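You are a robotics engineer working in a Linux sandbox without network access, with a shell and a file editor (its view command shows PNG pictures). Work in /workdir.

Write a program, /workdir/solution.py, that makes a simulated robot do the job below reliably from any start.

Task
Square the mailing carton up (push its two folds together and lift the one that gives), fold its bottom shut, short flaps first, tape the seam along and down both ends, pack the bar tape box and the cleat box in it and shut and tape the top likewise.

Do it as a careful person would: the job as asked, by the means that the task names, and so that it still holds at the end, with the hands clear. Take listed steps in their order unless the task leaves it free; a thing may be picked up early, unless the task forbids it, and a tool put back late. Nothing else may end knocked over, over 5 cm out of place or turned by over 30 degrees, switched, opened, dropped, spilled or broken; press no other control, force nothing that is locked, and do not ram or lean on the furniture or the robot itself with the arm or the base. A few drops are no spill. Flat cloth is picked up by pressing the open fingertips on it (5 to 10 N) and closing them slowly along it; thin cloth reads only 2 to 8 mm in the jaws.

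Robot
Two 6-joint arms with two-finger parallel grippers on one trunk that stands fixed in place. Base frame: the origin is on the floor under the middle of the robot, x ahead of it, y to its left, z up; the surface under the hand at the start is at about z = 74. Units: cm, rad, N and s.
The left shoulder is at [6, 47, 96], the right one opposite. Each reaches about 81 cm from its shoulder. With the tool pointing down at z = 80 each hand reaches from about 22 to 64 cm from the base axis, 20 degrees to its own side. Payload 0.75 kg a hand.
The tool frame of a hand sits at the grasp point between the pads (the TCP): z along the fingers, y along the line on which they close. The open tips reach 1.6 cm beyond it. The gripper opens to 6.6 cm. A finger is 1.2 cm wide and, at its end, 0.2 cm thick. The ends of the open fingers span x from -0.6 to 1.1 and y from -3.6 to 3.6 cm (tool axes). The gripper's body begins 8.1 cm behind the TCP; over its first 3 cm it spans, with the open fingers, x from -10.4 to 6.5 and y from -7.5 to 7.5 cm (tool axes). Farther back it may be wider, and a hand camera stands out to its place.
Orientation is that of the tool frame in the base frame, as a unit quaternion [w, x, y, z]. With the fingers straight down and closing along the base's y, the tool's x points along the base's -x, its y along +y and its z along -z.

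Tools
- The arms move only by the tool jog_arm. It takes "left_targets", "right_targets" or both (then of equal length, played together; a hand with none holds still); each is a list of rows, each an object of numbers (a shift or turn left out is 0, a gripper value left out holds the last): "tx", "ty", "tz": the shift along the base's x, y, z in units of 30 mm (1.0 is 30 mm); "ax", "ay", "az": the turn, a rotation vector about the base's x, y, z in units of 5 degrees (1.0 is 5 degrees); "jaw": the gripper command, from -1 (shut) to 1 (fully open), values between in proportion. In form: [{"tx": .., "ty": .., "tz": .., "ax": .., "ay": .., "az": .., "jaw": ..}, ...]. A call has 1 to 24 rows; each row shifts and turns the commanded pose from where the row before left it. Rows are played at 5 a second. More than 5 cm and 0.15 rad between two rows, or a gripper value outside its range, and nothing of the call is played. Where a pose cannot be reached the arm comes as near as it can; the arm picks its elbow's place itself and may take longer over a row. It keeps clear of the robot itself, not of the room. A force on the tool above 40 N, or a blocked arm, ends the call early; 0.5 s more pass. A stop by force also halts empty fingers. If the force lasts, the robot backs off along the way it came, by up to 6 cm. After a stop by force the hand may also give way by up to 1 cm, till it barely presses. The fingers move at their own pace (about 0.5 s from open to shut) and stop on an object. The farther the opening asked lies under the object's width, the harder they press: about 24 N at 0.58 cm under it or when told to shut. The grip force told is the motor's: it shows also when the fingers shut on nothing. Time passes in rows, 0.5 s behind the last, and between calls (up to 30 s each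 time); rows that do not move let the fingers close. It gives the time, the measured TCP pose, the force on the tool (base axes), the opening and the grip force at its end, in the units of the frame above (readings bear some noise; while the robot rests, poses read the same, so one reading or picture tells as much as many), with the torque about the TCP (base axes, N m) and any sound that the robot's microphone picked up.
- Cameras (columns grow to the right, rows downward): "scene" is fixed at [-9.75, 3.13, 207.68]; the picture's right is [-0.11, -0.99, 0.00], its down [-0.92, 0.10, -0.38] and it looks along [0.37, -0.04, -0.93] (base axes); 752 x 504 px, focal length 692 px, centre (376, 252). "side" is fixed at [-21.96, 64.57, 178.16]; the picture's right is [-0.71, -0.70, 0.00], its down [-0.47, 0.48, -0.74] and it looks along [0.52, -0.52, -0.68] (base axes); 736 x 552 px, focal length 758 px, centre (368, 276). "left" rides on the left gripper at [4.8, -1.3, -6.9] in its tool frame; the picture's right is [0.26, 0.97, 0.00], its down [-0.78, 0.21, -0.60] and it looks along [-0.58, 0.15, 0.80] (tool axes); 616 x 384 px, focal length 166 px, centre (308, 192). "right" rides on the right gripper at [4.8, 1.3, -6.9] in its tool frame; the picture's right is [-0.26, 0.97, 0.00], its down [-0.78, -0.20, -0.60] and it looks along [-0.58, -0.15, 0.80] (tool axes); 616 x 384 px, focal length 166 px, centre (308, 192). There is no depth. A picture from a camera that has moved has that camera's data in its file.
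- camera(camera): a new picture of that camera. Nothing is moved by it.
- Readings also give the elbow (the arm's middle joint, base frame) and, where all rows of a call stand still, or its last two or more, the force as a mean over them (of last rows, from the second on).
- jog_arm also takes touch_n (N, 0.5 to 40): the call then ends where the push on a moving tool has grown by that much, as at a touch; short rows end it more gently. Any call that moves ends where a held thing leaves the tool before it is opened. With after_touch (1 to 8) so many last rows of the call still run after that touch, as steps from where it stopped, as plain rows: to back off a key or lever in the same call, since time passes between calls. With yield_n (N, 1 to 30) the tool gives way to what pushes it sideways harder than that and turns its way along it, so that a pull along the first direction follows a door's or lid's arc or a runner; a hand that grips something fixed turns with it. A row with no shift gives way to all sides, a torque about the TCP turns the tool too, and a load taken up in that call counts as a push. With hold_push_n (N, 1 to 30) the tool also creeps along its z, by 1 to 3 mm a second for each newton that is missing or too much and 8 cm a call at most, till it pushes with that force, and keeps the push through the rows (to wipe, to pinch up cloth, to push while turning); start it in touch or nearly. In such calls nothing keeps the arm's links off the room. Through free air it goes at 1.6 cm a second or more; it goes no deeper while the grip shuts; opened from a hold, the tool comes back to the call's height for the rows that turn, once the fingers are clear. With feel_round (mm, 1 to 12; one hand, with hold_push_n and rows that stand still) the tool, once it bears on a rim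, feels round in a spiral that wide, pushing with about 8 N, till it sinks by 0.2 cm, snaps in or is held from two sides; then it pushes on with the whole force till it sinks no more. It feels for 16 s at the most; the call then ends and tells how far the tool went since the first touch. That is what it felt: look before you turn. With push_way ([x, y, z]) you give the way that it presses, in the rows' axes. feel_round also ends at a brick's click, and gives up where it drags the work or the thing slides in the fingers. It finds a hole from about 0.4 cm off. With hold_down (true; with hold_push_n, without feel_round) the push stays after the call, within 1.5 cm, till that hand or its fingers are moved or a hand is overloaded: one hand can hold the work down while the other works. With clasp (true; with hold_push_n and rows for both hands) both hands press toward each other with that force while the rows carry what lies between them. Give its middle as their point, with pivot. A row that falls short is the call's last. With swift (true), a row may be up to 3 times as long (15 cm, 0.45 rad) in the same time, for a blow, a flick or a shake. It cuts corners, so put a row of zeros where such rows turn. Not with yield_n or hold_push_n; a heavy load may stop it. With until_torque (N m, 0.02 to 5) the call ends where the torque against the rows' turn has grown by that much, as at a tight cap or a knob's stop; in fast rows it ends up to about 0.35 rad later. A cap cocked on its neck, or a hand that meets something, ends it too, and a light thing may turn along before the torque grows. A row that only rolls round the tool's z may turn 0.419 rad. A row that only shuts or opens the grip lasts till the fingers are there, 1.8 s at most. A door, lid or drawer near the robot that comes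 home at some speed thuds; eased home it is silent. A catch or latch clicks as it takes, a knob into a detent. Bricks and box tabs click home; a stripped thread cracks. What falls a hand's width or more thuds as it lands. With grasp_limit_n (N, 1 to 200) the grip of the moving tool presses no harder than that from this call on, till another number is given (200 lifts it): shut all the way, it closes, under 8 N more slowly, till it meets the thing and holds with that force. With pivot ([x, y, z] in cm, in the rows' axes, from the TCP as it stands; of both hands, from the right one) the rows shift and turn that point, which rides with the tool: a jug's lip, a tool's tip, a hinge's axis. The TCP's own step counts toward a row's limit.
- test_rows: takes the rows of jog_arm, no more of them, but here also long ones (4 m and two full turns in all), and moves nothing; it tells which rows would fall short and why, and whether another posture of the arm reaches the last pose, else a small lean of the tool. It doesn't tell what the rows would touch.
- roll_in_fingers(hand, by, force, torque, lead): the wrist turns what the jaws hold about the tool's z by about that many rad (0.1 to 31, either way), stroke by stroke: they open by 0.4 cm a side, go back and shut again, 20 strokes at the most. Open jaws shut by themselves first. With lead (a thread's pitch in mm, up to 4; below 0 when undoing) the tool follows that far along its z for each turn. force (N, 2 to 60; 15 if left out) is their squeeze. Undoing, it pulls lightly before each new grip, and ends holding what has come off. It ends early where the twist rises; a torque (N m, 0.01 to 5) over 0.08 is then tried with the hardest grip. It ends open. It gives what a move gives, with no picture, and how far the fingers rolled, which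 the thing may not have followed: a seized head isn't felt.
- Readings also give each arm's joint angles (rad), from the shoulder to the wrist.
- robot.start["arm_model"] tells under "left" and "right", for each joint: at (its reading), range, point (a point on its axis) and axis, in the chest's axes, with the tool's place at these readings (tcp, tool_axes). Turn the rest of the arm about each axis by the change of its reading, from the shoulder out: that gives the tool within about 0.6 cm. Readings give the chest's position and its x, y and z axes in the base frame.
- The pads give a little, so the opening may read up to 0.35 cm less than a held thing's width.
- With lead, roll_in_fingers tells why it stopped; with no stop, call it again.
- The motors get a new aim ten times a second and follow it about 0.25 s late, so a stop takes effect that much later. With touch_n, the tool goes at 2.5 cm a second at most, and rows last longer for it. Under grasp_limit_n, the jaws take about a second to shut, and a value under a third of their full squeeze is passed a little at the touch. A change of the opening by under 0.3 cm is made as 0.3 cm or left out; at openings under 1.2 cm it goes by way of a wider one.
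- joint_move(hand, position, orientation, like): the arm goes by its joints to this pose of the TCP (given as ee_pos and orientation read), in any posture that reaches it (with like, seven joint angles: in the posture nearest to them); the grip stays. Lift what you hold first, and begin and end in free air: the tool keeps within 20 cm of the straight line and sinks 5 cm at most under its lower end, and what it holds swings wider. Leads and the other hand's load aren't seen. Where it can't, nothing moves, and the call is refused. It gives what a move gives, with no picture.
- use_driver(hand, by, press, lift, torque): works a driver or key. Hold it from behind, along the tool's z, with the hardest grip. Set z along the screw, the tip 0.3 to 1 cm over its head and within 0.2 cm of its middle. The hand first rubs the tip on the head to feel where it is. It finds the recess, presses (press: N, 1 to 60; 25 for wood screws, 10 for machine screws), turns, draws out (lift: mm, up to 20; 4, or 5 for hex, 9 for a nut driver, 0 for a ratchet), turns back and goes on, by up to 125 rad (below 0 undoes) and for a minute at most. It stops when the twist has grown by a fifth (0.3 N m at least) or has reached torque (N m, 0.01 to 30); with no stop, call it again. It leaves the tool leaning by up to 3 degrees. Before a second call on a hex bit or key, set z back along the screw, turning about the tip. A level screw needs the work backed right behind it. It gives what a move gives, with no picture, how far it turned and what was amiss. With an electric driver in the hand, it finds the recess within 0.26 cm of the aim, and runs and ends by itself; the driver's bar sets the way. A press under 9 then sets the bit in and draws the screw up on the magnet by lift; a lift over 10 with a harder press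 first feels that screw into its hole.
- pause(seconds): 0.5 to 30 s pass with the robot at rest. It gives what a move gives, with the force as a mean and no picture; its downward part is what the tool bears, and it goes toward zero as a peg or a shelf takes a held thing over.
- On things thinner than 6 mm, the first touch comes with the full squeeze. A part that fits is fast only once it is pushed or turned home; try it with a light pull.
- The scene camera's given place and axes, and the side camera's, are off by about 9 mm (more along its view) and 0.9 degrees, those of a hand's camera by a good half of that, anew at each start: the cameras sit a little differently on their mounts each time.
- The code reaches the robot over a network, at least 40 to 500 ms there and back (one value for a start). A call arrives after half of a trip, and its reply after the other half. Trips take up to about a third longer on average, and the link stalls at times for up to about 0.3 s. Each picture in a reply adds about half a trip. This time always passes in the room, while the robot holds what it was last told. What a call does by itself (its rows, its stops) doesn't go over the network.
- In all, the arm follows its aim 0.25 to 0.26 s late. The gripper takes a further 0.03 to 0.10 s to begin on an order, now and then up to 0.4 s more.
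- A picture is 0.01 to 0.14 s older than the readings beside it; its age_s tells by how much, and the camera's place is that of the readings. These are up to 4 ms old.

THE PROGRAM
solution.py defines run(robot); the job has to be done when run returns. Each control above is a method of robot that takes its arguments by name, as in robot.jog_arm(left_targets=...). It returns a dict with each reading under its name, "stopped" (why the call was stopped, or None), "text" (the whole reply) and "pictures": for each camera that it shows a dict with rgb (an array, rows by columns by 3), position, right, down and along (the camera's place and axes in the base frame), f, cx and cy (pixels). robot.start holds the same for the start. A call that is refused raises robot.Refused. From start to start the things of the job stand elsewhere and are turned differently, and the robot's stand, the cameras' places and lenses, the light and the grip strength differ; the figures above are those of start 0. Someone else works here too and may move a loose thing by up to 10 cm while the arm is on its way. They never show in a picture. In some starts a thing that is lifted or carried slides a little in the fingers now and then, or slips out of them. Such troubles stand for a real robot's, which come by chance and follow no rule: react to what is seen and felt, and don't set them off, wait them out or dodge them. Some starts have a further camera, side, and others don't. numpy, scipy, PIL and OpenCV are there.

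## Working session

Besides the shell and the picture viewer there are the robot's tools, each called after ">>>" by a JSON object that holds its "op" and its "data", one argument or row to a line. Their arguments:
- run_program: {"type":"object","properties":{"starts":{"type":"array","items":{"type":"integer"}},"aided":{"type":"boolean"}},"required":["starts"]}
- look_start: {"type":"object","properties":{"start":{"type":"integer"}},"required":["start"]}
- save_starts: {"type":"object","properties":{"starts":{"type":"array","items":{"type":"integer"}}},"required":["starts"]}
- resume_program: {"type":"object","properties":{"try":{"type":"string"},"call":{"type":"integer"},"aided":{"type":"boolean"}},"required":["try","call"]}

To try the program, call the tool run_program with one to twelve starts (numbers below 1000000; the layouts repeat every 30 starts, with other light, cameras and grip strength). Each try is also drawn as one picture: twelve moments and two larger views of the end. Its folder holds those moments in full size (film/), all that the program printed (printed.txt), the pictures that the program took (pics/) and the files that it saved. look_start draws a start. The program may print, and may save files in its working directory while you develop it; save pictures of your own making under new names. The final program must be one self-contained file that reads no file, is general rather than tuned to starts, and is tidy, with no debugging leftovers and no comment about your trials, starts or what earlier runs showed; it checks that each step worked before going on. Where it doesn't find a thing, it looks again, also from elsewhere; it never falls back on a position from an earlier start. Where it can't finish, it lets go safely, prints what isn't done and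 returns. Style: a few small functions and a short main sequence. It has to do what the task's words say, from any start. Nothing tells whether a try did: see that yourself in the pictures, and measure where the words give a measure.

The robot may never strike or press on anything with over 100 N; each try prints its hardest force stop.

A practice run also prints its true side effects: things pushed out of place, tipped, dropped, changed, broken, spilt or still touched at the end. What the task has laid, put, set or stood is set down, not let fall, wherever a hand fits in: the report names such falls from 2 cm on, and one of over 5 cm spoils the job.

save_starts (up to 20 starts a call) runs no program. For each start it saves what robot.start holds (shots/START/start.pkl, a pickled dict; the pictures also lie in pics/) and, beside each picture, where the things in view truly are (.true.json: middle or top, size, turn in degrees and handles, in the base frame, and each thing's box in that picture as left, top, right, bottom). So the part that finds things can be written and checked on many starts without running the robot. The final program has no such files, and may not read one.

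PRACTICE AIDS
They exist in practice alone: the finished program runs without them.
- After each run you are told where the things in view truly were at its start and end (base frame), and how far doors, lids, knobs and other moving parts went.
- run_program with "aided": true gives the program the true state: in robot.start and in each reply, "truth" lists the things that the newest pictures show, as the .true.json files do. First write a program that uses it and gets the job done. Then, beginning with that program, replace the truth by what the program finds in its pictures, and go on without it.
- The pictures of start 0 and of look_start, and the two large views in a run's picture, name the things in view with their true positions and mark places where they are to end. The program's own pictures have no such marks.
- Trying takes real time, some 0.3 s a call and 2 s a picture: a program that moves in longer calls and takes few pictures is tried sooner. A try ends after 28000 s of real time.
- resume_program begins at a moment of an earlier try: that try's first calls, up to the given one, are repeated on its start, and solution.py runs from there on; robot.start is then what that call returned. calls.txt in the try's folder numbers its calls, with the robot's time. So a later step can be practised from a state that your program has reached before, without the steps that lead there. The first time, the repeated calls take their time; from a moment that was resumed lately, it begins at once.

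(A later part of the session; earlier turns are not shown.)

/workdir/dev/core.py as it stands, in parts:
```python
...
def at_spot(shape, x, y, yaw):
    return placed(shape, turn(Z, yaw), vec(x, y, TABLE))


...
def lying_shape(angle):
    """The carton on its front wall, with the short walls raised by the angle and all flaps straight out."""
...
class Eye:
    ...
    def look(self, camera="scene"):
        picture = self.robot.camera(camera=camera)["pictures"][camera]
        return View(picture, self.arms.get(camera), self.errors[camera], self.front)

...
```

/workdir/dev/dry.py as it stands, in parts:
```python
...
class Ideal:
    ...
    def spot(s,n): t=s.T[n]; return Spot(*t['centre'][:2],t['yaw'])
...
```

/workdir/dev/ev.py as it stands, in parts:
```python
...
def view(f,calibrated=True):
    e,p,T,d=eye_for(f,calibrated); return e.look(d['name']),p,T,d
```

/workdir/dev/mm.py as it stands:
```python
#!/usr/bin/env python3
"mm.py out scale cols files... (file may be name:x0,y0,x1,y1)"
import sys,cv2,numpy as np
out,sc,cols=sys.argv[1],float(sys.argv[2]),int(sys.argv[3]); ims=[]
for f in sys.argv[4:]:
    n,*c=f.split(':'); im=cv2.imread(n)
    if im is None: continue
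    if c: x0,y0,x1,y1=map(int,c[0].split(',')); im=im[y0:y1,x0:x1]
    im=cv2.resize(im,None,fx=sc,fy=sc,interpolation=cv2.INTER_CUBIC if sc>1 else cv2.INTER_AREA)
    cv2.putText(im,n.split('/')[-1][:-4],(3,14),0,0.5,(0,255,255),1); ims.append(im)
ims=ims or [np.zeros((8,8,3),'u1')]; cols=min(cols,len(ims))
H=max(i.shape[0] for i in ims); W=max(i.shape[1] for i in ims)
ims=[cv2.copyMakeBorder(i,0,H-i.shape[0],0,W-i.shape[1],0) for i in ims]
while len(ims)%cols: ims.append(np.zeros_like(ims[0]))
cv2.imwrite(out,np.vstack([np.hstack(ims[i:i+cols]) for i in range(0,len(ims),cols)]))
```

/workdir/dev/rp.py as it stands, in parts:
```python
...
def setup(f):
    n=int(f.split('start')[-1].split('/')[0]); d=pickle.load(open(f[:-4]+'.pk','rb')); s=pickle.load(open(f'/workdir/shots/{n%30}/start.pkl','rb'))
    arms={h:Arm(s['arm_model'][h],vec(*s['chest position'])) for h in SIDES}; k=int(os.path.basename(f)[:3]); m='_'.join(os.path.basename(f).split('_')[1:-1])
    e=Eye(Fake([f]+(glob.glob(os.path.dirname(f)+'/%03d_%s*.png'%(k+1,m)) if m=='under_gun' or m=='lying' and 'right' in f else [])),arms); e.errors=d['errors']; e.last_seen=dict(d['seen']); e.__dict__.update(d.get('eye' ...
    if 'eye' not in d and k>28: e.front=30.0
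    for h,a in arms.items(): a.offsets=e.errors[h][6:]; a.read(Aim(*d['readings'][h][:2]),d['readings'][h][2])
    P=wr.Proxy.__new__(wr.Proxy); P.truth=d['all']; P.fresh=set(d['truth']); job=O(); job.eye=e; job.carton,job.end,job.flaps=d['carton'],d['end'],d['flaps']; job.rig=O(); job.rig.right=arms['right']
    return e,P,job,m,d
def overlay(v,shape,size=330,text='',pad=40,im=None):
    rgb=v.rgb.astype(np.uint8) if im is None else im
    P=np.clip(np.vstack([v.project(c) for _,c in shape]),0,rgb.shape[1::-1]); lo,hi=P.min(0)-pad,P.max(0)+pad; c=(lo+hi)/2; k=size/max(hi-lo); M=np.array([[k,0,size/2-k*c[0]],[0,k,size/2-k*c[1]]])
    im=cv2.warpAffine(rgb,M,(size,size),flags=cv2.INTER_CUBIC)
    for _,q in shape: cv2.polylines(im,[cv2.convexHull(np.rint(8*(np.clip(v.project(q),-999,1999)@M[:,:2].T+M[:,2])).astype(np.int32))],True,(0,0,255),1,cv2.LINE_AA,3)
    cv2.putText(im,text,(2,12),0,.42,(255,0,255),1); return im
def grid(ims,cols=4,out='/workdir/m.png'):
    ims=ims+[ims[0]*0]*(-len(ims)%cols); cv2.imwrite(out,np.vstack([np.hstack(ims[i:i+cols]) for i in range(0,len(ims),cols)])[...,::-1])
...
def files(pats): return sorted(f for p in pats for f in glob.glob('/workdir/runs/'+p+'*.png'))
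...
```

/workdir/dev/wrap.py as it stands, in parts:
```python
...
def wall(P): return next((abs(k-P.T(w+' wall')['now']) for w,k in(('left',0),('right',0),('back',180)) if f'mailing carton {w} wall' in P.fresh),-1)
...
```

>>> {"op": "run_program", "data": {
  "starts": [8,10,11,12,14,15],
  "aided": true
}}

```text
start 8: the program ran to its end; ended at 1285 s after 463 calls; force stops 0; side effects: none; picture: runs/119_start8/film.png
truly, at the start (base frame, cm): mailing carton middle [36.6, -8.4, 74.2], turned -95.0 degrees; bar tape box middle [47.0, 7.0, 76.5], turned -90.0 degrees; mailing carton inside top [32.2, -8.0, 81.3], turned -95.0 degrees; cleat box middle [33.6, 10.9, 75.5], turned 91.0 degrees; mailing carton back bottom flap middle [26.8, -21.5, 75.1], turned to 0.0 degrees (shut 90.0, open 0.0); mailing carton back wall middle [35.4, -22.3, 75.1], turned to 178.0 degrees (shut 90.0, open 0.0); mailing carton front bottom flap middle [28.0, -7.6, 74.2], turned to 0.0 degrees (shut 90.0, open 0.0); mailing carton left bottom flap middle [28.7, -4.6, 74.8], turned to 0.0 degrees (shut 90.0, open 0.0); mailing carton left wall middle [36.9, -5.4, 74.8], turned to 2.0 degrees (shut 90.0, open 0.0); mailing carton back top flap middle [44.0, -23.1, 75.1], turned to 0.0 degrees (shut 90.0, open 0.0); mailing carton front top flap middle [45.2, -9.2, 74.2], turned to 0.0 degrees (shut 90.0, open 0.0); mailing carton left top flap middle [45.1, -6.1, 74.8], turned to 0.0 degrees (shut 90.0, open 0.0)
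truly, at the end (base frame, cm): mailing carton middle [48.0, -4.9, 74.2], turned -90.0 degrees; bar tape box middle [54.8, 25.6, 76.5], turned -90.0 degrees; mailing carton inside top [43.5, -4.9, 81.3], turned -90.0 degrees; cleat box middle [35.6, 28.0, 75.5], turned 89.0 degrees; red tape gun middle [43.1, -58.5, 76.9], turned 22.0 degrees; mailing carton right bottom flap middle [39.7, -14.7, 81.3], turned to 1.1 degrees (shut 90.0, open 0.0); mailing carton back bottom flap middle [39.3, -4.3, 88.6], turned to -0.3 degrees (shut 90.0, open 0.0); mailing carton left bottom flap middle [39.7, 5.6, 81.4], turned to 0.1 degrees (shut 90.0, open 0.0); mailing carton right top flap middle [56.2, -14.7, 81.4], turned to 0.5 degrees (shut 90.0, open 0.0); mailing carton back wall middle [48.0, -4.3, 88.5], turned to 87.9 degrees (shut 90.0, open 0.0); mailing carton left wall middle [48.0, 5.6, 81.4], turned to 92.1 degrees (shut 90.0, open 0.0)
truly, parts that move: mailing carton back bottom flap turns from 90 (shut) to 0 (open) degrees: 0 at the start, -1.2 to 0 on the way, -0.3 at the end; mailing carton back wall turns from 90 (shut) to 0 (open) degrees: 178 at the start, 45 to 178 on the way, 87.9 at the end; mailing carton front bottom flap turns from 90 (shut) to 0 (open) degrees: 0 at the start, -2 to 0.9 on the way, 0.6 at the end; mailing carton left bottom flap turns from 90 (shut) to 0 (open) degrees: 0 at the start, 0 to 0.1 on the way, 0.1 at the end; mailing carton left wall turns from 90 (shut) to 0 (open) degrees: 2 at the start, 2 to 135 on the way, 92.1 at the end; mailing carton back top flap turns from 90 (shut) to 0 (open) degrees: 0 at the start, 0 to 0.6 on the way, 0.6 at the end; mailing carton front top flap turns from 90 (shut) to 0 (open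) degrees: 0 at the start, 0 to 0.8 on the way, 0.5 at the end; mailing carton left top flap turns from 90 (shut) to 0 (open) degrees: 0 at the start, 0 to 0 on the way, -0 at the end

start 10: the program ran to its end; ended at 1016 s after 436 calls; force stops 0; side effects: none; picture: runs/119_start10/film.png
truly, at the start (base frame, cm): bar tape box middle [57.0, 7.0, 76.5], turned -90.0 degrees; mailing carton inside top [50.5, -17.1, 81.3], turned -118.0 degrees; cleat box middle [46.6, 3.9, 75.5], turned 27.0 degrees; mailing carton back bottom flap middle [40.3, -27.5, 75.1], turned to 0.0 degrees (shut 90.0, open 0.0); mailing carton right bottom flap middle [39.2, -30.4, 74.4], turned to -0.0 degrees (shut 90.0, open 0.0); mailing carton front bottom flap middle [46.8, -15.2, 74.2], turned to 0.0 degrees (shut 90.0, open 0.0); mailing carton left bottom flap middle [48.5, -12.7, 74.8], turned to 0.0 degrees (shut 90.0, open 0.0); mailing carton back wall middle [47.9, -31.6, 75.1], turned to 178.0 degrees (shut 90.0, open 0.0); mailing carton right wall middle [46.5, -34.2, 74.4], turned to 2.0 degrees (shut 90.0, open 0.0); mailing carton left wall middle [55.8, -16.5, 74.8], turned to 2.0 degrees (shut 90.0, open 0.0); mailing carton back top flap middle [55.6, -35.6, 75.1], turned to 0.0 degrees (shut 90.0, open 0.0); mailing carton right top flap middle [53.8, -38.1, 74.4], turned to -0.0 degrees (shut 90.0, open 0.0); mailing carton front top flap middle [62.1, -23.2, 74.2], turned to 0.0 degrees (shut 90.0, open 0.0); mailing carton left top flap middle [63.1, -20.4, 74.8], turned to 0.0 degrees (shut 90.0, open 0.0); red tape gun middle [49.9, -53.5, 76.9], turned 12.0 degrees
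truly, at the end (base frame, cm): mailing carton middle [38.7, -24.8, 79.2], turned 176.0 degrees; bar tape box middle [38.0, -16.9, 77.1], turned 86.0 degrees; mailing carton inside top [39.2, -17.7, 74.8], turned 176.0 degrees; cleat box middle [43.1, -15.9, 76.2], turned 86.0 degrees; mailing carton front top flap middle [38.9, -21.3, 84.3], turned to 90.3 degrees (shut 90.0, open 0.0); mailing carton right top flap middle [32.3, -17.1, 83.9], turned to 90.6 degrees (shut 90.0, open 0.0); mailing carton left top flap middle [45.5, -18.2, 83.9], turned to 90.2 degrees (shut 90.0, open 0.0); mailing carton right wall middle [28.7, -17.0, 79.2], turned to 87.5 degrees (shut 90.0, open 0.0); mailing carton back top flap middle [38.8, -14.0, 84.3], turned to 90.4 degrees (shut 90.0, open 0.0); mailing carton front bottom flap middle [38.9, -21.3, 74.2], turned to 90.0 degrees (shut 90.0, open 0.0); mailing carton right bottom flap middle [32.3, -17.1, 74.5], turned to 89.7 degrees (shut 90.0, open 0.0); red tape gun middle [50.5, -53.7, 76.9], turned 11.0 degrees; mailing carton left wall middle [49.0, -18.2, 79.2], turned to 87.5 degrees (shut 90.0, open 0.0); mailing carton left bottom flap middle [45.5, -18.2, 74.5], turned to 89.7 degrees (shut 90.0, open 0.0); mailing carton back wall middle [39.0, -10.4, 79.2], turned to 92.5 degrees (shut 90.0, open 0.0); mailing carton back bottom flap middle [38.8, -14.0, 74.2], turned to 90.0 degrees (shut 90.0, open 0.0)
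truly, parts that move: mailing carton back bottom flap turns from 90 (shut) to 0 (open) degrees: 0 at the start, -1.4 to 90.4 on the way, 90 at the end; mailing carton right bottom flap turns from 90 (shut) to 0 (open) degrees: -0 at the start, -0 to 152.9 on the way, 89.7 at the end; mailing carton front bottom flap turns from 90 (shut) to 0 (open) degrees: 0 at the start, -2 to 90.5 on the way, 90 at the end; mailing carton left bottom flap turns from 90 (shut) to 0 (open) degrees: 0 at the start, 0 to 153 on the way, 89.7 at the end; mailing carton back wall turns from 90 (shut) to 0 (open) degrees: 178 at the start, 45 to 178 on the way, 92.5 at the end; mailing carton right wall turns from 90 (shut) to 0 (open) degrees: 2 at the start, 2 to 135 on the way, 87.5 at the end; mailing carton left wall turns from 90 (shut) to 0 (open) degrees: 2 at the start, 2 to 135 on the way, 87.5 at the end; mailing carton back top flap turns from 90 (shut) to 0 (open) degrees: 0 at the start, -1.5 to 90.4 on the way, 90.4 at the end

start 11: the program ran to its end; ended at 1129 s after 415 calls; force stops 0; side effects: none; picture: runs/119_start11/film.png
truly, at the start (base frame, cm): mailing carton middle [55.3, -20.6, 74.2], turned -108.0 degrees; bar tape box middle [57.0, 7.0, 76.5], turned -90.0 degrees; mailing carton inside top [51.0, -19.3, 81.3], turned -108.0 degrees; cleat box middle [45.2, 4.6, 75.5], turned -107.0 degrees; mailing carton back bottom flap middle [42.7, -31.3, 75.1], turned to 0.0 degrees (shut 90.0, open 0.0); mailing carton back wall middle [51.0, -33.9, 75.1], turned to 178.0 degrees (shut 90.0, open 0.0); mailing carton back top flap middle [59.2, -36.6, 75.1], turned to 0.0 degrees (shut 90.0, open 0.0); mailing carton left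 bottom flap middle [48.3, -15.2, 74.8], turned to 0.0 degrees (shut 90.0, open 0.0); mailing carton front bottom flap middle [47.0, -18.0, 74.2], turned to 0.0 degrees (shut 90.0, open 0.0); red tape gun middle [49.0, -57.9, 76.9], turned 10.0 degrees; mailing carton left wall middle [56.2, -17.8, 74.8], turned to 2.0 degrees (shut 90.0, open 0.0); mailing carton front top flap middle [63.5, -23.3, 74.2], turned to 0.0 degrees (shut 90.0, open 0.0); mailing carton left top flap middle [64.0, -20.3, 74.8], turned to 0.0 degrees (shut 90.0, open 0.0)
truly, at the end (base frame, cm): mailing carton middle [49.2, -4.6, 74.2], turned -104.0 degrees; bar tape box middle [55.2, 28.4, 76.5], turned -56.0 degrees; mailing carton inside top [44.9, -3.6, 81.3], turned -104.0 degrees; cleat box middle [35.2, 28.2, 75.5], turned -89.0 degrees; mailing carton right bottom flap middle [38.9, -12.2, 81.3], turned to 1.3 degrees (shut 90.0, open 0.0); mailing carton right wall middle [46.9, -14.3, 81.4], turned to 92.1 degrees (shut 90.0, open 0.0); red tape gun middle [49.0, -57.9, 76.9], turned 10.0 degrees; mailing carton right top flap middle [54.9, -16.2, 81.4], turned to 0.0 degrees (shut 90.0, open 0.0); mailing carton back bottom flap middle [41.0, -2.1, 88.6], turned to -0.3 degrees (shut 90.0, open 0.0); mailing carton left bottom flap middle [43.7, 7.4, 81.4], turned to 1.0 degrees (shut 90.0, open 0.0); mailing carton back wall middle [49.4, -4.1, 88.5], turned to 87.9 degrees (shut 90.0, open 0.0)
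truly, parts that move: mailing carton back bottom flap turns from 90 (shut) to 0 (open) degrees: 0 at the start, -1.3 to 0 on the way, -0.3 at the end; mailing carton back wall turns from 90 (shut) to 0 (open) degrees: 178 at the start, 45 to 178 on the way, 87.9 at the end; mailing carton back top flap turns from 90 (shut) to 0 (open) degrees: 0 at the start, 0 to 0.5 on the way, 0.5 at the end; mailing carton left bottom flap turns from 90 (shut) to 0 (open) degrees: 0 at the start, 0 to 1 on the way, 1 at the end; mailing carton front bottom flap turns from 90 (shut) to 0 (open) degrees: 0 at the start, -1.8 to 0.9 on the way, 0.7 at the end; mailing carton left wall turns from 90 (shut) to 0 (open) degrees: 2 at the start, 2 to 135 on the way, 92.1 at the end; mailing carton front top flap turns from 90 (shut) to 0 (open) degrees: 0 at the start, 0 to 0.4 on the way, 0.2 at the end; mailing carton left top flap turns from 90 (shut) to 0 (open) degrees: 0 at the start, 0 to 0 on the way, -0 at the end

start 12: the program ran to its end; ended at 712 s after 289 calls; force stops 0; side effects: none; picture: runs/119_start12/film.png
truly, at the start (base frame, cm): mailing carton middle [44.6, -13.0, 74.2], turned -119.0 degrees; bar tape box middle [52.0, 12.0, 76.5], turned -90.0 degrees; mailing carton inside top [40.7, -10.8, 81.3], turned -119.0 degrees; cleat box middle [36.0, 13.0, 75.5], turned -4.0 degrees; mailing carton back bottom flap middle [30.3, -21.0, 75.1], turned to 0.0 degrees (shut 90.0, open 0.0); mailing carton front bottom flap middle [37.1, -8.8, 74.2], turned to 0.0 degrees (shut 90.0, open 0.0); mailing carton left bottom flap middle [38.9, -6.3, 74.8], turned to 0.0 degrees (shut 90.0, open 0.0); mailing carton back wall middle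 [37.8, -25.2, 75.1], turned to 178.0 degrees (shut 90.0, open 0.0); mailing carton left wall middle [46.1, -10.4, 74.8], turned to 2.0 degrees (shut 90.0, open 0.0); mailing carton back top flap middle [45.3, -29.4, 75.1], turned to 0.0 degrees (shut 90.0, open 0.0); mailing carton front top flap middle [52.2, -17.2, 74.2], turned to 0.0 degrees (shut 90.0, open 0.0); mailing carton left top flap middle [53.3, -14.4, 74.8], turned to 0.0 degrees (shut 90.0, open 0.0); carton leaflet middle [73.9, 9.7, 87.3], turned -93.0 degrees
truly, at the end (base frame, cm): mailing carton middle [36.8, -23.8, 86.1], turned -14.0 degrees; bar tape box middle [52.1, 27.8, 76.5], turned -90.0 degrees; mailing carton inside top [38.5, -16.9, 90.6], turned -14.0 degrees; cleat box middle [35.7, 28.1, 75.5], turned -91.0 degrees; mailing carton front bottom flap middle [37.5, -21.0, 93.3], turned to 53.5 degrees (shut 90.0, open 0.0); mailing carton left bottom flap middle [32.4, -15.5, 90.7], turned to 91.9 degrees (shut 90.0, open 0.0); red tape gun middle [39.0, -41.7, 76.7], turned -6.0 degrees; mailing carton right bottom flap middle [45.3, -18.4, 90.7], turned to 91.3 degrees (shut 90.0, open 0.0); mailing carton back bottom flap middle [40.2, -12.8, 93.3], turned to 53.4 degrees (shut 90.0, open 0.0); mailing carton left wall middle [29.0, -14.4, 86.1], turned to 87.2 degrees (shut 90.0, open 0.0); mailing carton front top flap middle [36.8, -23.8, 77.5], turned to 0.6 degrees (shut 90.0, open 0.0); mailing carton left top flap middle [29.0, -14.4, 77.9], turned to 0.0 degrees (shut 90.0, open 0.0); mailing carton back wall middle [40.9, -10.1, 86.1], turned to 92.8 degrees (shut 90.0, open 0.0); mailing carton back top flap middle [40.9, -10.2, 77.5], turned to 1.9 degrees (shut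 90.0, open 0.0)
truly, parts that move: mailing carton back bottom flap turns from 90 (shut) to 0 (open) degrees: 0 at the start, -1.7 to 90.6 on the way, 53.4 at the end; mailing carton front bottom flap turns from 90 (shut) to 0 (open) degrees: 0 at the start, -1.8 to 90.8 on the way, 53.5 at the end; mailing carton left bottom flap turns from 90 (shut) to 0 (open) degrees: 0 at the start, 0 to 156.9 on the way, 91.9 at the end; mailing carton back wall turns from 90 (shut) to 0 (open) degrees: 178 at the start, 45 to 178 on the way, 92.8 at the end; mailing carton left wall turns from 90 (shut) to 0 (open) degrees: 2 at the start, 2 to 135 on the way, 87.2 at the end; mailing carton back top flap turns from 90 (shut) to 0 (open) degrees: 0 at the start, -2.2 to 2 on the way, 1.9 at the end; mailing carton front top flap turns from 90 (shut) to 0 (open) degrees: 0 at the start, 0 to 5 on the way, 0.6 at the end; mailing carton left top flap turns from 90 (shut) to 0 (open) degrees: 0 at the start, 0 to 0 on the way, 0 at the end

start 14: the program ran to its end; ended at 1033 s after 427 calls; force stops 0; side effects: none; picture: runs/119_start14/film.png
truly, at the start (base frame, cm): mailing carton middle [45.9, -15.8, 74.2], turned -69.0 degrees; bar tape box middle [57.0, 7.0, 76.5], turned -90.0 degrees; mailing carton inside top [41.8, -17.4, 81.3], turned -69.0 degrees; cleat box middle [46.1, 3.1, 75.5], turned 75.0 degrees; mailing carton front bottom flap middle [37.9, -18.9, 74.2], turned to 0.0 degrees (shut 90.0, open 0.0); mailing carton left bottom flap middle [37.2, -16.0, 74.8], turned to 0.0 degrees (shut 90.0, open 0.0); mailing carton back bottom flap middle [42.9, -32.0, 75.1], turned to 0.0 degrees (shut 90.0, open 0.0); mailing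 carton right bottom flap middle [44.4, -34.6, 74.4], turned to -0.0 degrees (shut 90.0, open 0.0); mailing carton left wall middle [44.8, -13.0, 74.8], turned to 2.0 degrees (shut 90.0, open 0.0); mailing carton back wall middle [51.0, -28.9, 75.1], turned to 178.0 degrees (shut 90.0, open 0.0); mailing carton right wall middle [52.1, -31.7, 74.4], turned to 2.0 degrees (shut 90.0, open 0.0); mailing carton left top flap middle [52.5, -10.0, 74.8], turned to 0.0 degrees (shut 90.0, open 0.0); mailing carton front top flap middle [54.0, -12.7, 74.2], turned to 0.0 degrees (shut 90.0, open 0.0); mailing carton back top flap middle [59.0, -25.7, 75.1], turned to 0.0 degrees (shut 90.0, open 0.0)
truly, at the end (base frame, cm): mailing carton middle [38.3, -25.0, 79.2], turned 176.0 degrees; bar tape box middle [37.5, -17.7, 77.0], turned 86.0 degrees; mailing carton inside top [38.8, -17.9, 74.8], turned 176.0 degrees; cleat box middle [42.9, -16.2, 76.2], turned -92.0 degrees; mailing carton front top flap middle [38.5, -21.5, 84.3], turned to 90.3 degrees (shut 90.0, open 0.0); mailing carton right top flap middle [31.9, -17.2, 83.9], turned to 90.6 degrees (shut 90.0, open 0.0); mailing carton left top flap middle [45.1, -18.4, 83.9], turned to 90.2 degrees (shut 90.0, open 0.0); mailing carton back top flap middle [38.4, -14.2, 84.3], turned to 90.4 degrees (shut 90.0, open 0.0); mailing carton right wall middle [28.3, -17.1, 79.2], turned to 87.4 degrees (shut 90.0, open 0.0); mailing carton front bottom flap middle [38.5, -21.5, 74.2], turned to 90.0 degrees (shut 90.0, open 0.0); mailing carton right bottom flap middle [31.9, -17.2, 74.5], turned to 89.7 degrees (shut 90.0, open 0.0); mailing carton left wall middle [48.6, -18.5, 79.2], turned to 87.4 degrees (shut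 90.0, open 0.0); mailing carton left bottom flap middle [45.1, -18.4, 74.5], turned to 89.7 degrees (shut 90.0, open 0.0); mailing carton back wall middle [38.7, -10.7, 79.2], turned to 92.6 degrees (shut 90.0, open 0.0); red tape gun middle [53.5, -56.2, 76.9], turned 18.0 degrees; mailing carton back bottom flap middle [38.4, -14.2, 74.2], turned to 90.0 degrees (shut 90.0, open 0.0)
truly, parts that move: mailing carton front bottom flap turns from 90 (shut) to 0 (open) degrees: 0 at the start, -2 to 90.5 on the way, 90 at the end; mailing carton left bottom flap turns from 90 (shut) to 0 (open) degrees: 0 at the start, 0 to 153.3 on the way, 89.7 at the end; mailing carton back bottom flap turns from 90 (shut) to 0 (open) degrees: 0 at the start, -1.5 to 90.4 on the way, 90 at the end; mailing carton right bottom flap turns from 90 (shut) to 0 (open) degrees: -0 at the start, -0 to 154.6 on the way, 89.7 at the end; mailing carton left wall turns from 90 (shut) to 0 (open) degrees: 2 at the start, 2 to 135 on the way, 87.4 at the end; mailing carton back wall turns from 90 (shut) to 0 (open) degrees: 178 at the start, 45 to 178 on the way, 92.6 at the end; mailing carton right wall turns from 90 (shut) to 0 (open) degrees: 2 at the start, 2 to 135 on the way, 87.4 at the end; mailing carton left top flap turns from 90 (shut) to 0 (open) degrees: 0 at the start, 0 to 149.8 on the way, 90.2 at the end

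start 15: the program ran to its end; ended at 977 s after 428 calls; force stops 0; side effects: none; picture: runs/119_start15/film.png
truly, at the start (base frame, cm): mailing carton middle [46.4, -4.3, 74.2], turned -102.0 degrees; bar tape box middle [57.0, 17.0, 76.5], turned -90.0 degrees; mailing carton inside top [42.1, -3.4, 81.3], turned -102.0 degrees; cleat box middle [42.9, 14.3, 75.5], turned -179.0 degrees; mailing carton back bottom flap middle [35.1, -16.2, 75.1], turned to 0.0 degrees (shut 90.0, open 0.0); mailing carton left bottom flap middle [39.0, 0.3, 74.8], turned to 0.0 degrees (shut 90.0, open 0.0); mailing carton front bottom flap middle [38.0, -2.6, 74.2], turned to 0.0 degrees (shut 90.0, open 0.0); mailing carton left wall middle [47.1, -1.4, 74.8], turned to 2.0 degrees (shut 90.0, open 0.0); mailing carton back wall middle [43.6, -18.0, 75.1], turned to 178.0 degrees (shut 90.0, open 0.0); mailing carton left top flap middle [55.1, -3.1, 74.8], turned to 0.0 degrees (shut 90.0, open 0.0); mailing carton back top flap middle [52.0, -19.8, 75.1], turned to 0.0 degrees (shut 90.0, open 0.0); mailing carton front top flap middle [54.9, -6.1, 74.2], turned to 0.0 degrees (shut 90.0, open 0.0)
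truly, at the end (base frame, cm): mailing carton middle [37.9, -25.1, 79.2], turned 172.0 degrees; bar tape box middle [38.0, -17.3, 77.0], turned 83.0 degrees; mailing carton inside top [38.9, -18.0, 74.8], turned 172.0 degrees; cleat box middle [43.3, -16.6, 76.2], turned -95.0 degrees; mailing carton front top flap middle [38.4, -21.6, 84.3], turned to 90.3 degrees (shut 90.0, open 0.0); mailing carton right top flap middle [32.1, -16.9, 83.8], turned to 91.7 degrees (shut 90.0, open 0.0); mailing carton left top flap middle [45.2, -19.0, 83.9], turned to 90.7 degrees (shut 90.0, open 0.0); mailing carton back top flap middle [38.9, -14.3, 84.3], turned to 90.4 degrees (shut 90.0, open 0.0); mailing carton right wall middle [28.5, -16.5, 79.2], turned to 87.8 degrees (shut 90.0, open 0.0); mailing carton front bottom flap middle [38.4, -21.6, 74.2], turned to 90.0 degrees (shut 90.0, open 0.0); red tape gun middle [50.6, -49.1, 76.9], turned 15.0 degrees; mailing carton right bottom flap middle [32.1, -16.9, 74.5], turned to 89.7 degrees (shut 90.0, open 0.0); mailing carton left wall middle [48.7, -19.4, 79.2], turned to 87.8 degrees (shut 90.0, open 0.0); mailing carton left bottom flap middle [45.2, -19.0, 74.5], turned to 89.7 degrees (shut 90.0, open 0.0); mailing carton back wall middle [39.4, -10.8, 79.2], turned to 92.2 degrees (shut 90.0, open 0.0); mailing carton back bottom flap middle [38.9, -14.3, 74.2], turned to 90.0 degrees (shut 90.0, open 0.0)
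truly, parts that move: mailing carton back bottom flap turns from 90 (shut) to 0 (open) degrees: 0 at the start, -1.5 to 90.5 on the way, 90 at the end; mailing carton left bottom flap turns from 90 (shut) to 0 (open) degrees: 0 at the start, 0 to 156 on the way, 89.7 at the end; mailing carton front bottom flap turns from 90 (shut) to 0 (open) degrees: 0 at the start, -1.9 to 90.6 on the way, 90 at the end; mailing carton left wall turns from 90 (shut) to 0 (open) degrees: 2 at the start, 2 to 135 on the way, 87.8 at the end; mailing carton back wall turns from 90 (shut) to 0 (open) degrees: 178 at the start, 45 to 178 on the way, 92.2 at the end; mailing carton left top flap turns from 90 (shut) to 0 (open) degrees: 0 at the start, 0 to 149.7 on the way, 90.7 at the end; mailing carton back top flap turns from 90 (shut) to 0 (open) degrees: 0 at the start, -1.4 to 90.4 on the way, 90.4 at the end; mailing carton front top flap turns from 90 (shut) to 0 (open) degrees: 0 at the start, -6.7 to 90.5 on the way, 90.3 at the end
```

```bash
cd /workdir; dev/sum 119 | sed 's/ | STOP [0-9]* stopped in row 4 ([a-z]* hand): the held thing left the tool[^w]*w the measured *o*//'; dev/tp 119
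```

```text
##### 119_start10
survey@0: fly=np.float64(-25.61517916359572), | cal 0.81,0.90,0.89,0.87,0.77,0.73,0.84,0.84,0.88,0.62,0.85
clear@34:
square@62: | 63 ly q1.05 (54.2,-19.1,-118.0) a-0/2 fl(50.9,-25.3,-118.1) fl(40.0,-7.9,-139.9) fl(40.1,-4.7,-141.6) fl(39.3,-4.1,-101.8) fl(39.0,-3.9,-91.4) fl(45.9,-9.5,-92.0) | 126 ly q1.28 (47.4,-3.2,-92.5) a6/12 | 145 ly q1.55 (48.3,-4.6,-92.6) a90/88 | 148 ly q1.54 (48.3,-4.4,-92.7) a89/88
stand@149: | 150 ly q1.54 (48.4,-4.6,-92.7) a89/88 | 153 ly q1.38 (48.3,-4.2,-92.5) a88/88 w87 0,1,0,-0
short1@165: w87 0,1,0,-0w89 89,89,-1,-0 cov-0.23,-0.32
tape1@176: w89 89,89,-1,-0 w87 89,89,-1,-0 w88 92,91,90,90 b25 b27 b27 w88 90,91,90,90 tp0.53 tp0.72 tp0.48
gun1@271:
over@272: w88 90,91,90,90 tp0.53 | 284 standing q0.69 (39.0,-7.8,179.6) e(-1.0,0.3,-0.4) w88 ?,90,90,? | 285 taped False 0.00,0.00,0.00,0.00,-0.01
cleat@285: w88 -0,-0,1,0 w88 -0,0,0,?
bar@313: w88 -0,0,0,?
short2@331: w88 -0,0,0,? w88 87,88,0,? cov-0.24,-0.28
tape2@342: w88 87,88,0,? w88 87,88,-2,-1 w88 90,91,90,90 b26 b25 | 395 under_gun q0.48 (37.9,-17.4,175.4) e(-1.2,0.3,-0.6) w88 90,91,90,90 b26 w88 90,91,90,90 tp0.57 tp0.67 tp0.48
gun2@435: | end 436 real 1202
##### 119_start11
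survey@0: fl(52.8,-27.6,-108.3) | cal 0.75,0.82,0.79,0.76,0.80,0.92,0.87,0.93,0.50,0.79,0.74 | 29 thing s tap q0.80 (47.9,-58.0,9.9) e(-1.1,-0.1,-0.1) | 31 thing r tap q0.52 (47.8,-58.2,9.5) e(-1.2,-0.3,-0.5)
clear@34: | TROUBLE 41 [('clear_table', 910), ('take_box', 894), ('shift', 314), ('move', 274)] | clear: stopped in row 4 (left hand): the held thing left the tool; the commanded pose is now the measured one
square@80: | 81 ly q1.31 (54.6,-20.9,-108.8) a-7/2 fl(52.3,-27.6,-108.8) fl(38.9,-6.3,-126.5) fl(39.3,-3.9,-92.9) fl(45.8,-9.2,-89.2) | 134 ly q1.04 (46.9,-2.4,-92.3) a6/12 | 152 ly q1.10 (49.1,-2.3,-92.5) a80/88 e(-0.5,1.9,-1.5) | 155 ly q1.11 (49.3,-2.1,-92.0) a79/88 e(-0.3,2.1,-1.0) | 173 ly q1.08 (49.0,-1.2,-93.5) a79/91 e(-0.3,2.8,-1.5) | 176 ly q1.12 (49.0,-1.0,-93.4) a79/91 e(-0.3,3.0,-1.4) | 194 ly q1.02 (48.9,-1.9,-94.0) a80/92 e(-0.4,2.6,-1.0) | 197 ly q1.09 (49.1,-1.5,-93.6) a79/92 e(-0.2,3.0,-0.6) | TROUBLE 214 [('square_up', 1031)] | square: the carton does not get square | 223 ly q1.26 (48.8,-3.9,-93.8) a90/92 | 226 ly q1.08 (49.1,-1.0,-94.8) a78/92 e(-0.2,3.1,-0.8) | 245 ly q1.06 (49.0,-0.9,-96.8) a78/92 e(-0.2,3.1,-1.8) | 248 ly q1.08 (49.1,-0.7,-96.7) a78/92 e(-0.1,3.3,-1.7) | 266 ly q1.15 (49.3,-0.9,-97.8) a78/92 e(-0.2,3.2,-1.8) | 269 ly q1.11 (49.5,-0.8,-97.7) a77/92 e(0.0,3.3,-1.7) | 286 ly q1.16 (49.2,-0.6,-99.4) a77/92 e(-0.1,3.3,-1.4) | 289 ly q1.10 (49.4,-0.5,-99.4) a77/92 e(0.1,3.4,-1.4) | TROUBLE 304 [('square_up', 1031)] | square: the carton does not get square | 313 ly q1.20 (49.1,-1.0,-100.7) a77/92 e(0.1,3.3,-1.7) | 316 ly q1.15 (49.2,-0.9,-100.7) a77/92 e(0.2,3.4,-1.7) | 333 ly q1.21 (49.3,-0.9,-102.0) a77/92 e(0.2,3.3,-1.0) | 336 ly q1.17 (49.4,-0.7,-102.2) a76/92 e(0.3,3.5,-1.2) | 353 ly q1.24 (49.6,-0.4,-103.7) a76/92 e(0.3,3.4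,-1.7) | 356 ly q1.19 (49.7,-0.3,-103.7) a76/92 e(0.4,3.5,-1.7) | 372 ly q1.24 (49.7,-1.2,-105.0) a76/92 e(0.5,3.4,-1.0) | 375 ly q1.21 (49.8,-1.0,-104.9) a76/92 e(0.6,3.6,-0.9) | TROUBLE 385 [('square_up', 1029), ('push_folds', 1009), ('move', 271), ('rows', 208)] | square: a way is out of the arm's reach | 394 ly q1.24 (49.6,-1.2,-105.0) a77/92 e(0.4,3.4,-1.0) | 397 ly q1.21 (49.7,-1.1,-105.0) a76/92 e(0.5,3.5,-1.0) | TROUBLE 407 [('square_up', 1029), ('push_folds', 1009), ('move', 271), ('rows', 208)] | square: a way is out of the arm's reach | GIVE UP | end 415 real 1187
##### 119_start12
survey@0: | 2 flat q0.67 (41.4,-17.1,-119.5) e(0.2,2.0,-0.5) | cal 0.85,0.82,0.90,0.76,0.92,0.76,0.83,0.79,0.81,0.58,0.89
clear@34:
square@61: | 62 ly q0.89 (44.7,-12.9,-119.2) a-5/2 fl(41.3,-19.0,-119.0) fl(39.3,-4.5,-120.9) fl(39.0,-3.7,-91.6) fl(44.1,-8.9,-89.6) | 116 ly q1.29 (45.5,-2.5,-93.3) a7/11 | 134 ly q1.47 (46.9,-4.3,-92.7) a90/88 | 137 ly q1.44 (46.8,-4.2,-92.8) a90/88
stand@138: | 139 ly q1.45 (46.8,-4.3,-92.7) a90/88 | 142 ly q1.47 (46.8,-4.2,-92.8) a90/88 w87 0,1,0,-1
short1@154: w87 0,1,0,-1 w88 92,91,-0,-1 cov-0.33,-0.36
tape1@165: w88 92,91,-0,-1 w87 92,91,-1,-1 w88 100,95,91,91 | STOP 192 stopped in row 8 (right hand): the held thing left the tool; the commanded pose is now the measured | TROUBLE 192 [('shut_and_tape', 1262), ('take_gun', 1153), ('move', 274), ('play', 291)] | tape1: stopped in row 8 (right hand): the held thing left the tool; the commanded pose is now the measured one w89 92,91,54,53 w88 98,93,91,90 | STOP 225 stopped in row 11 (right hand): the held thing left the tool; the commanded pose is now the measured | TROUBLE 225 [('shut_and_tape', 1263), ('lay_strip', 1228), ('fly', 308), ('move', 274)] | tape1: stopped in row 11 (right hand): the held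 thing left the tool; the commanded pose is now the measured one w89 92,91,54,53 w88 98,93,91,90 | 245 thing s tap q0.08 NONE true(39.5,-43.6,5.0) | 247 thing r tap q-0.13 NONE true(39.5,-43.5,5.0) | 249 thing r tap q0.47 (24.0,-50.0,-149.7) e(-15.4,-6.6,-153.7) | 251 thing r tap q0.14 NONE true(39.4,-43.4,3.0) | 254 thing s tap q0.11 NONE true(39.4,-43.2,3.0) | 256 thing r tap q-0.21 NONE true(39.3,-43.1,2.0) | 258 thing r tap q0.23 NONE true(39.3,-43.0,2.0) | TROUBLE 258 [('shut_and_tape', 1262), ('take_gun', 1148), ('grasp_gun', 1140), ('reach_for', 831)] | tape1: the tape gun is not to be seen w88 92,91,54,53 w88 97,92,91,90 | 277 thing s tap q0.09 NONE true(39.1,-42.4,-3.0) | 279 thing r tap q-0.17 NONE true(39.1,-42.1,-3.0) | 281 thing r tap q0.22 NONE true(39.1,-42.1,-4.0) | TROUBLE 281 [('shut_and_tape', 1262), ('take_gun', 1148), ('grasp_gun', 1140), ('reach_for', 831)] | tape1: the tape gun is not to be seen | GIVE UP | end 289 real 842
##### 119_start14
survey@0: | 2 flat q0.91 (48.4,-23.6,-68.9) e(-0.0,-1.2,0.1) | cal 0.88,0.93,0.92,0.86,0.79,0.69,0.78,0.83,0.80,0.65,0.67
clear@34:
square@61: | 62 ly q1.13 (45.9,-15.7,-68.9) a0/2 fl(48.4,-22.2,-68.8) fl(39.1,-4.3,-68.3) fl(39.2,-4.3,-90.5) fl(46.4,-9.8,-90.7) | 114 ly q1.22 (47.5,-2.9,-92.9) a7/12 | 133 ly q1.21 (49.1,-2.9,-92.5) a82/88 e(0.0,1.6,-0.5) | 136 ly q1.13 (49.1,-3.9,-92.3) a86/88
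stand@137: | 138 ly q1.22 (49.1,-2.9,-92.5) a82/88 e(0.0,1.6,-0.5) | 141 ly q1.13 (49.1,-3.9,-92.2) a86/88 w86 0,1,0,-0
short1@153: w86 0,1,0,-0 w89 90,90,-1,-1 cov-0.32,-0.40
tape1@164: w89 90,90,-1,-1 w87 89,90,-1,-1 w88 94,92,90,90 b25 b25 b26 w88 91,92,90,90 tp0.46 tp0.72 tp0.47
gun1@260:
over@261: w88 91,92,90,90 tp0.47 w87 ?,90,90,? | 274 taped False 0.03,0.00,0.00,0.00,0.00
cleat@274: w87 0,-0,1,0 w87 -0,-0,0,?
bar@302: w87 -0,-0,0,?
short2@320: w87 -0,-0,0,? w87 88,91,0,? cov-0.28,-0.33
tape2@331: w87 88,91,0,? w87 88,90,-1,-0 w87 90,91,90,90 b29 b28 | 386 under_gun q0.35 (37.9,-17.8,175.5) e(-0.6,0.0,-0.5) w87 90,91,90,90 b29 w87 90,91,90,90 tp0.48 tp0.64 tp0.46
gun2@426: | end 427 real 1224
##### 119_start15
survey@0: | 2 flat q1.04 (44.5,-10.0,-101.9) e(-0.5,1.1,0.1) | cal 0.87,0.93,0.92,0.77,0.91,0.95,0.94,0.82,0.90,0.77,0.77
clear@34:
square@61: | 62 ly q1.05 (46.8,-4.0,-102.2) a-1/2 fl(45.3,-10.8,-102.2) fl(39.6,-4.8,-105.3) fl(39.2,-4.0,-90.5) fl(46.5,-9.4,-90.9) | 114 ly q1.02 (48.0,-2.7,-95.3) a5/11 | 133 ly q1.18 (49.4,-4.3,-95.8) a88/86 | 136 ly q1.01 (49.5,-3.9,-95.9) a86/86
stand@137: | 138 ly q1.17 (49.4,-4.3,-95.9) a88/86 | 141 ly q1.09 (49.5,-4.0,-95.9) a86/86 w86 0,1,0,-0
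short1@153: w86 0,1,0,-0 w89 91,93,-2,-1 cov-0.26,-0.26
tape1@164: w89 91,93,-2,-1 w87 91,92,-1,-1 w88 96,92,91,90 b25 b27 | 219 under_gun q0.38 (38.6,-17.7,171.2) e(0.1,0.3,-0.8) w88 96,92,91,90 b27 w88 92,92,90,90 tp0.56 tp0.52 tp0.43
gun1@260:
over@261: w88 92,92,90,90 tp0.57 w88 ?,92,90,? | 274 taped False 0.00,0.00,0.00,0.00,-0.01
cleat@274: w88 0,-0,-0,0 w88 -0,0,0,?
bar@302: w88 -0,0,0,?
short2@320: w88 -0,0,0,? w88 88,92,0,? cov-0.22,-0.23
tape2@331: w88 88,92,0,? w88 87,92,-1,0 w88 93,92,90,90 b25 b28 | 386 under_gun q0.34 (38.3,-17.8,172.2) e(-0.3,0.2,0.2) w88 93,92,90,90 b27 w88 91,92,90,90 tp0.56 tp0.40 tp0.50
gun2@427: | end 428 real 1164
##### 119_start8
survey@0: fl(36.9,-14.9,-96.1) | cal 0.87,0.82,0.94,0.82,0.93,0.93,0.91,0.91,0.72,0.75,0.73
clear@34:
square@61: | 62 ly q1.13 (36.5,-8.2,-95.3) a-0/2 fl(35.9,-15.2,-95.3) fl(44.5,-8.8,-95.3) | 104 ly q1.05 (46.4,-2.4,-98.5) a7/12 | 123 ly q0.90 (47.8,-4.1,-96.7) a88/87 | 126 ly q0.70 (47.9,-2.3,-97.3) a80/87 e(0.3,2.0,-0.3) | 144 ly q0.72 (48.4,-2.6,-97.2) a86/91 e(0.3,1.7,-0.2) | 147 ly q0.66 (48.6,-0.9,-96.9) a78/91 e(0.5,3.4,0.1) | 161 ly q0.82 (47.6,-7.0,-97.2) a88/92 e(0.3,1.3,-0.2) | 164 ly q0.63 (47.8,-4.3,-96.6) a77/92 e(0.5,4.0,0.4) | TROUBLE 181 [('square_up', 1031)] | square: the carton does not get square | 190 ly q0.73 (48.2,-3.5,-95.9) a87/92 e(0.3,1.6,0.1) | 193 ly q0.62 (48.4,-1.7,-95.5) a79/92 e(0.5,3.4,0.5) | 212 ly q0.74 (48.1,-3.1,-94.1) a87/92 e(0.3,1.6,-0.1) | 215 ly q0.66 (48.2,-1.0,-94.0) a78/92 e(0.4,3.7,0.0) | 233 ly q0.75 (48.2,-3.6,-92.4) a88/92 e(0.2,1.4,-0.4) | 236 ly q0.67 (48.3,-1.2,-92.2) a78/92 e(0.3,3.8,-0.2) | 253 ly q0.79 (48.1,-4.3,-92.1) a89/92 e(0.2,1.2,-0.1) | 256 ly q0.69 (48.1,-1.8,-91.8) a78/92 e(0.2,3.7,0.2) | TROUBLE 274 [('square_up', 1031)] | square: the carton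 does not get square | 283 ly q0.80 (48.2,-4.4,-91.4) a91/92 | 286 ly q0.69 (48.3,-1.5,-91.7) a78/92 e(0.3,3.7,0.3) | 304 ly q0.88 (48.0,-4.8,-90.7) a92/92 | 307 ly q0.70 (48.0,-1.6,-90.7) a78/92 e(0.2,3.7,0.3) | 324 ly q0.89 (48.0,-5.5,-90.9) a92/92 | 327 ly q0.72 (48.0,-2.1,-91.0) a78/92 e(0.2,3.8,-0.0) | 345 ly q0.87 (48.0,-5.0,-90.2) a92/92 | 348 ly q0.69 (48.0,-1.7,-90.3) a78/92 e(0.2,3.8,-0.3) | TROUBLE 364 [('square_up', 1031)] | square: the carton does not get square | 373 ly q0.87 (48.1,-4.6,-90.1) a92/92 | 376 ly q0.69 (48.1,-1.3,-90.1) a78/92 e(0.2,3.7,-0.1) | 394 ly q0.88 (48.0,-4.8,-89.2) a93/92 | 397 ly q0.72 (47.9,-1.5,-89.3) a78/92 e(0.2,3.6,-0.3) | 415 ly q0.82 (48.1,-5.1,-89.2) a93/92 | 418 ly q0.71 (48.0,-1.7,-89.5) a78/92 e(0.1,3.7,-0.5) | 436 ly q0.87 (47.9,-5.2,-89.9) a92/92 | 439 ly q0.61 (47.8,-1.8,-89.6) a78/92 e(0.1,3.8,0.4) | TROUBLE 455 [('square_up', 1031)] | square: the carton does not get square | GIVE UP | end 463 real 1317
/workdir/runs/119_start11 96
/workdir/runs/119_start12 85
/workdir/runs/119_start8 99
```

```bash
cd /workdir && cat > /tmp/a.py <<'E'
import sys; sys.path.insert(0,'/workdir/dev')
from rp import *
ims=[]
for f in files(['119_start8/12[56]_ly','119_start11/15[45]_ly']):
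    e,P,job,m,d=setup(f); view=e.look(d['name']); shape=at_spot(lying_shape(wr.wall(P) if wr.wall(P)>0 else 87),*wr.spot(P,'mailing carton'))
    ev=np.dstack([np.clip(view.evidence['card'],0,1),np.clip(-view.evidence['card'],0,1)*.5,view.card*0])*255
    ev=ev.astype(np.uint8); 
    ims+=[overlay(view,shape,380,pad=25),overlay(view,shape,380,im=ev,pad=25)]
grid(ims[0::2]+ims[1::2],4)
E
python3 /tmp/a.py; cd runs; python3 ../dev/mm.py ../m2.png 0.6 4 119_start12/19[0-9]_tr*png 119_start12/226*png 119_start12/247*png 119_start12/258*png
```

```text
(no output)
```

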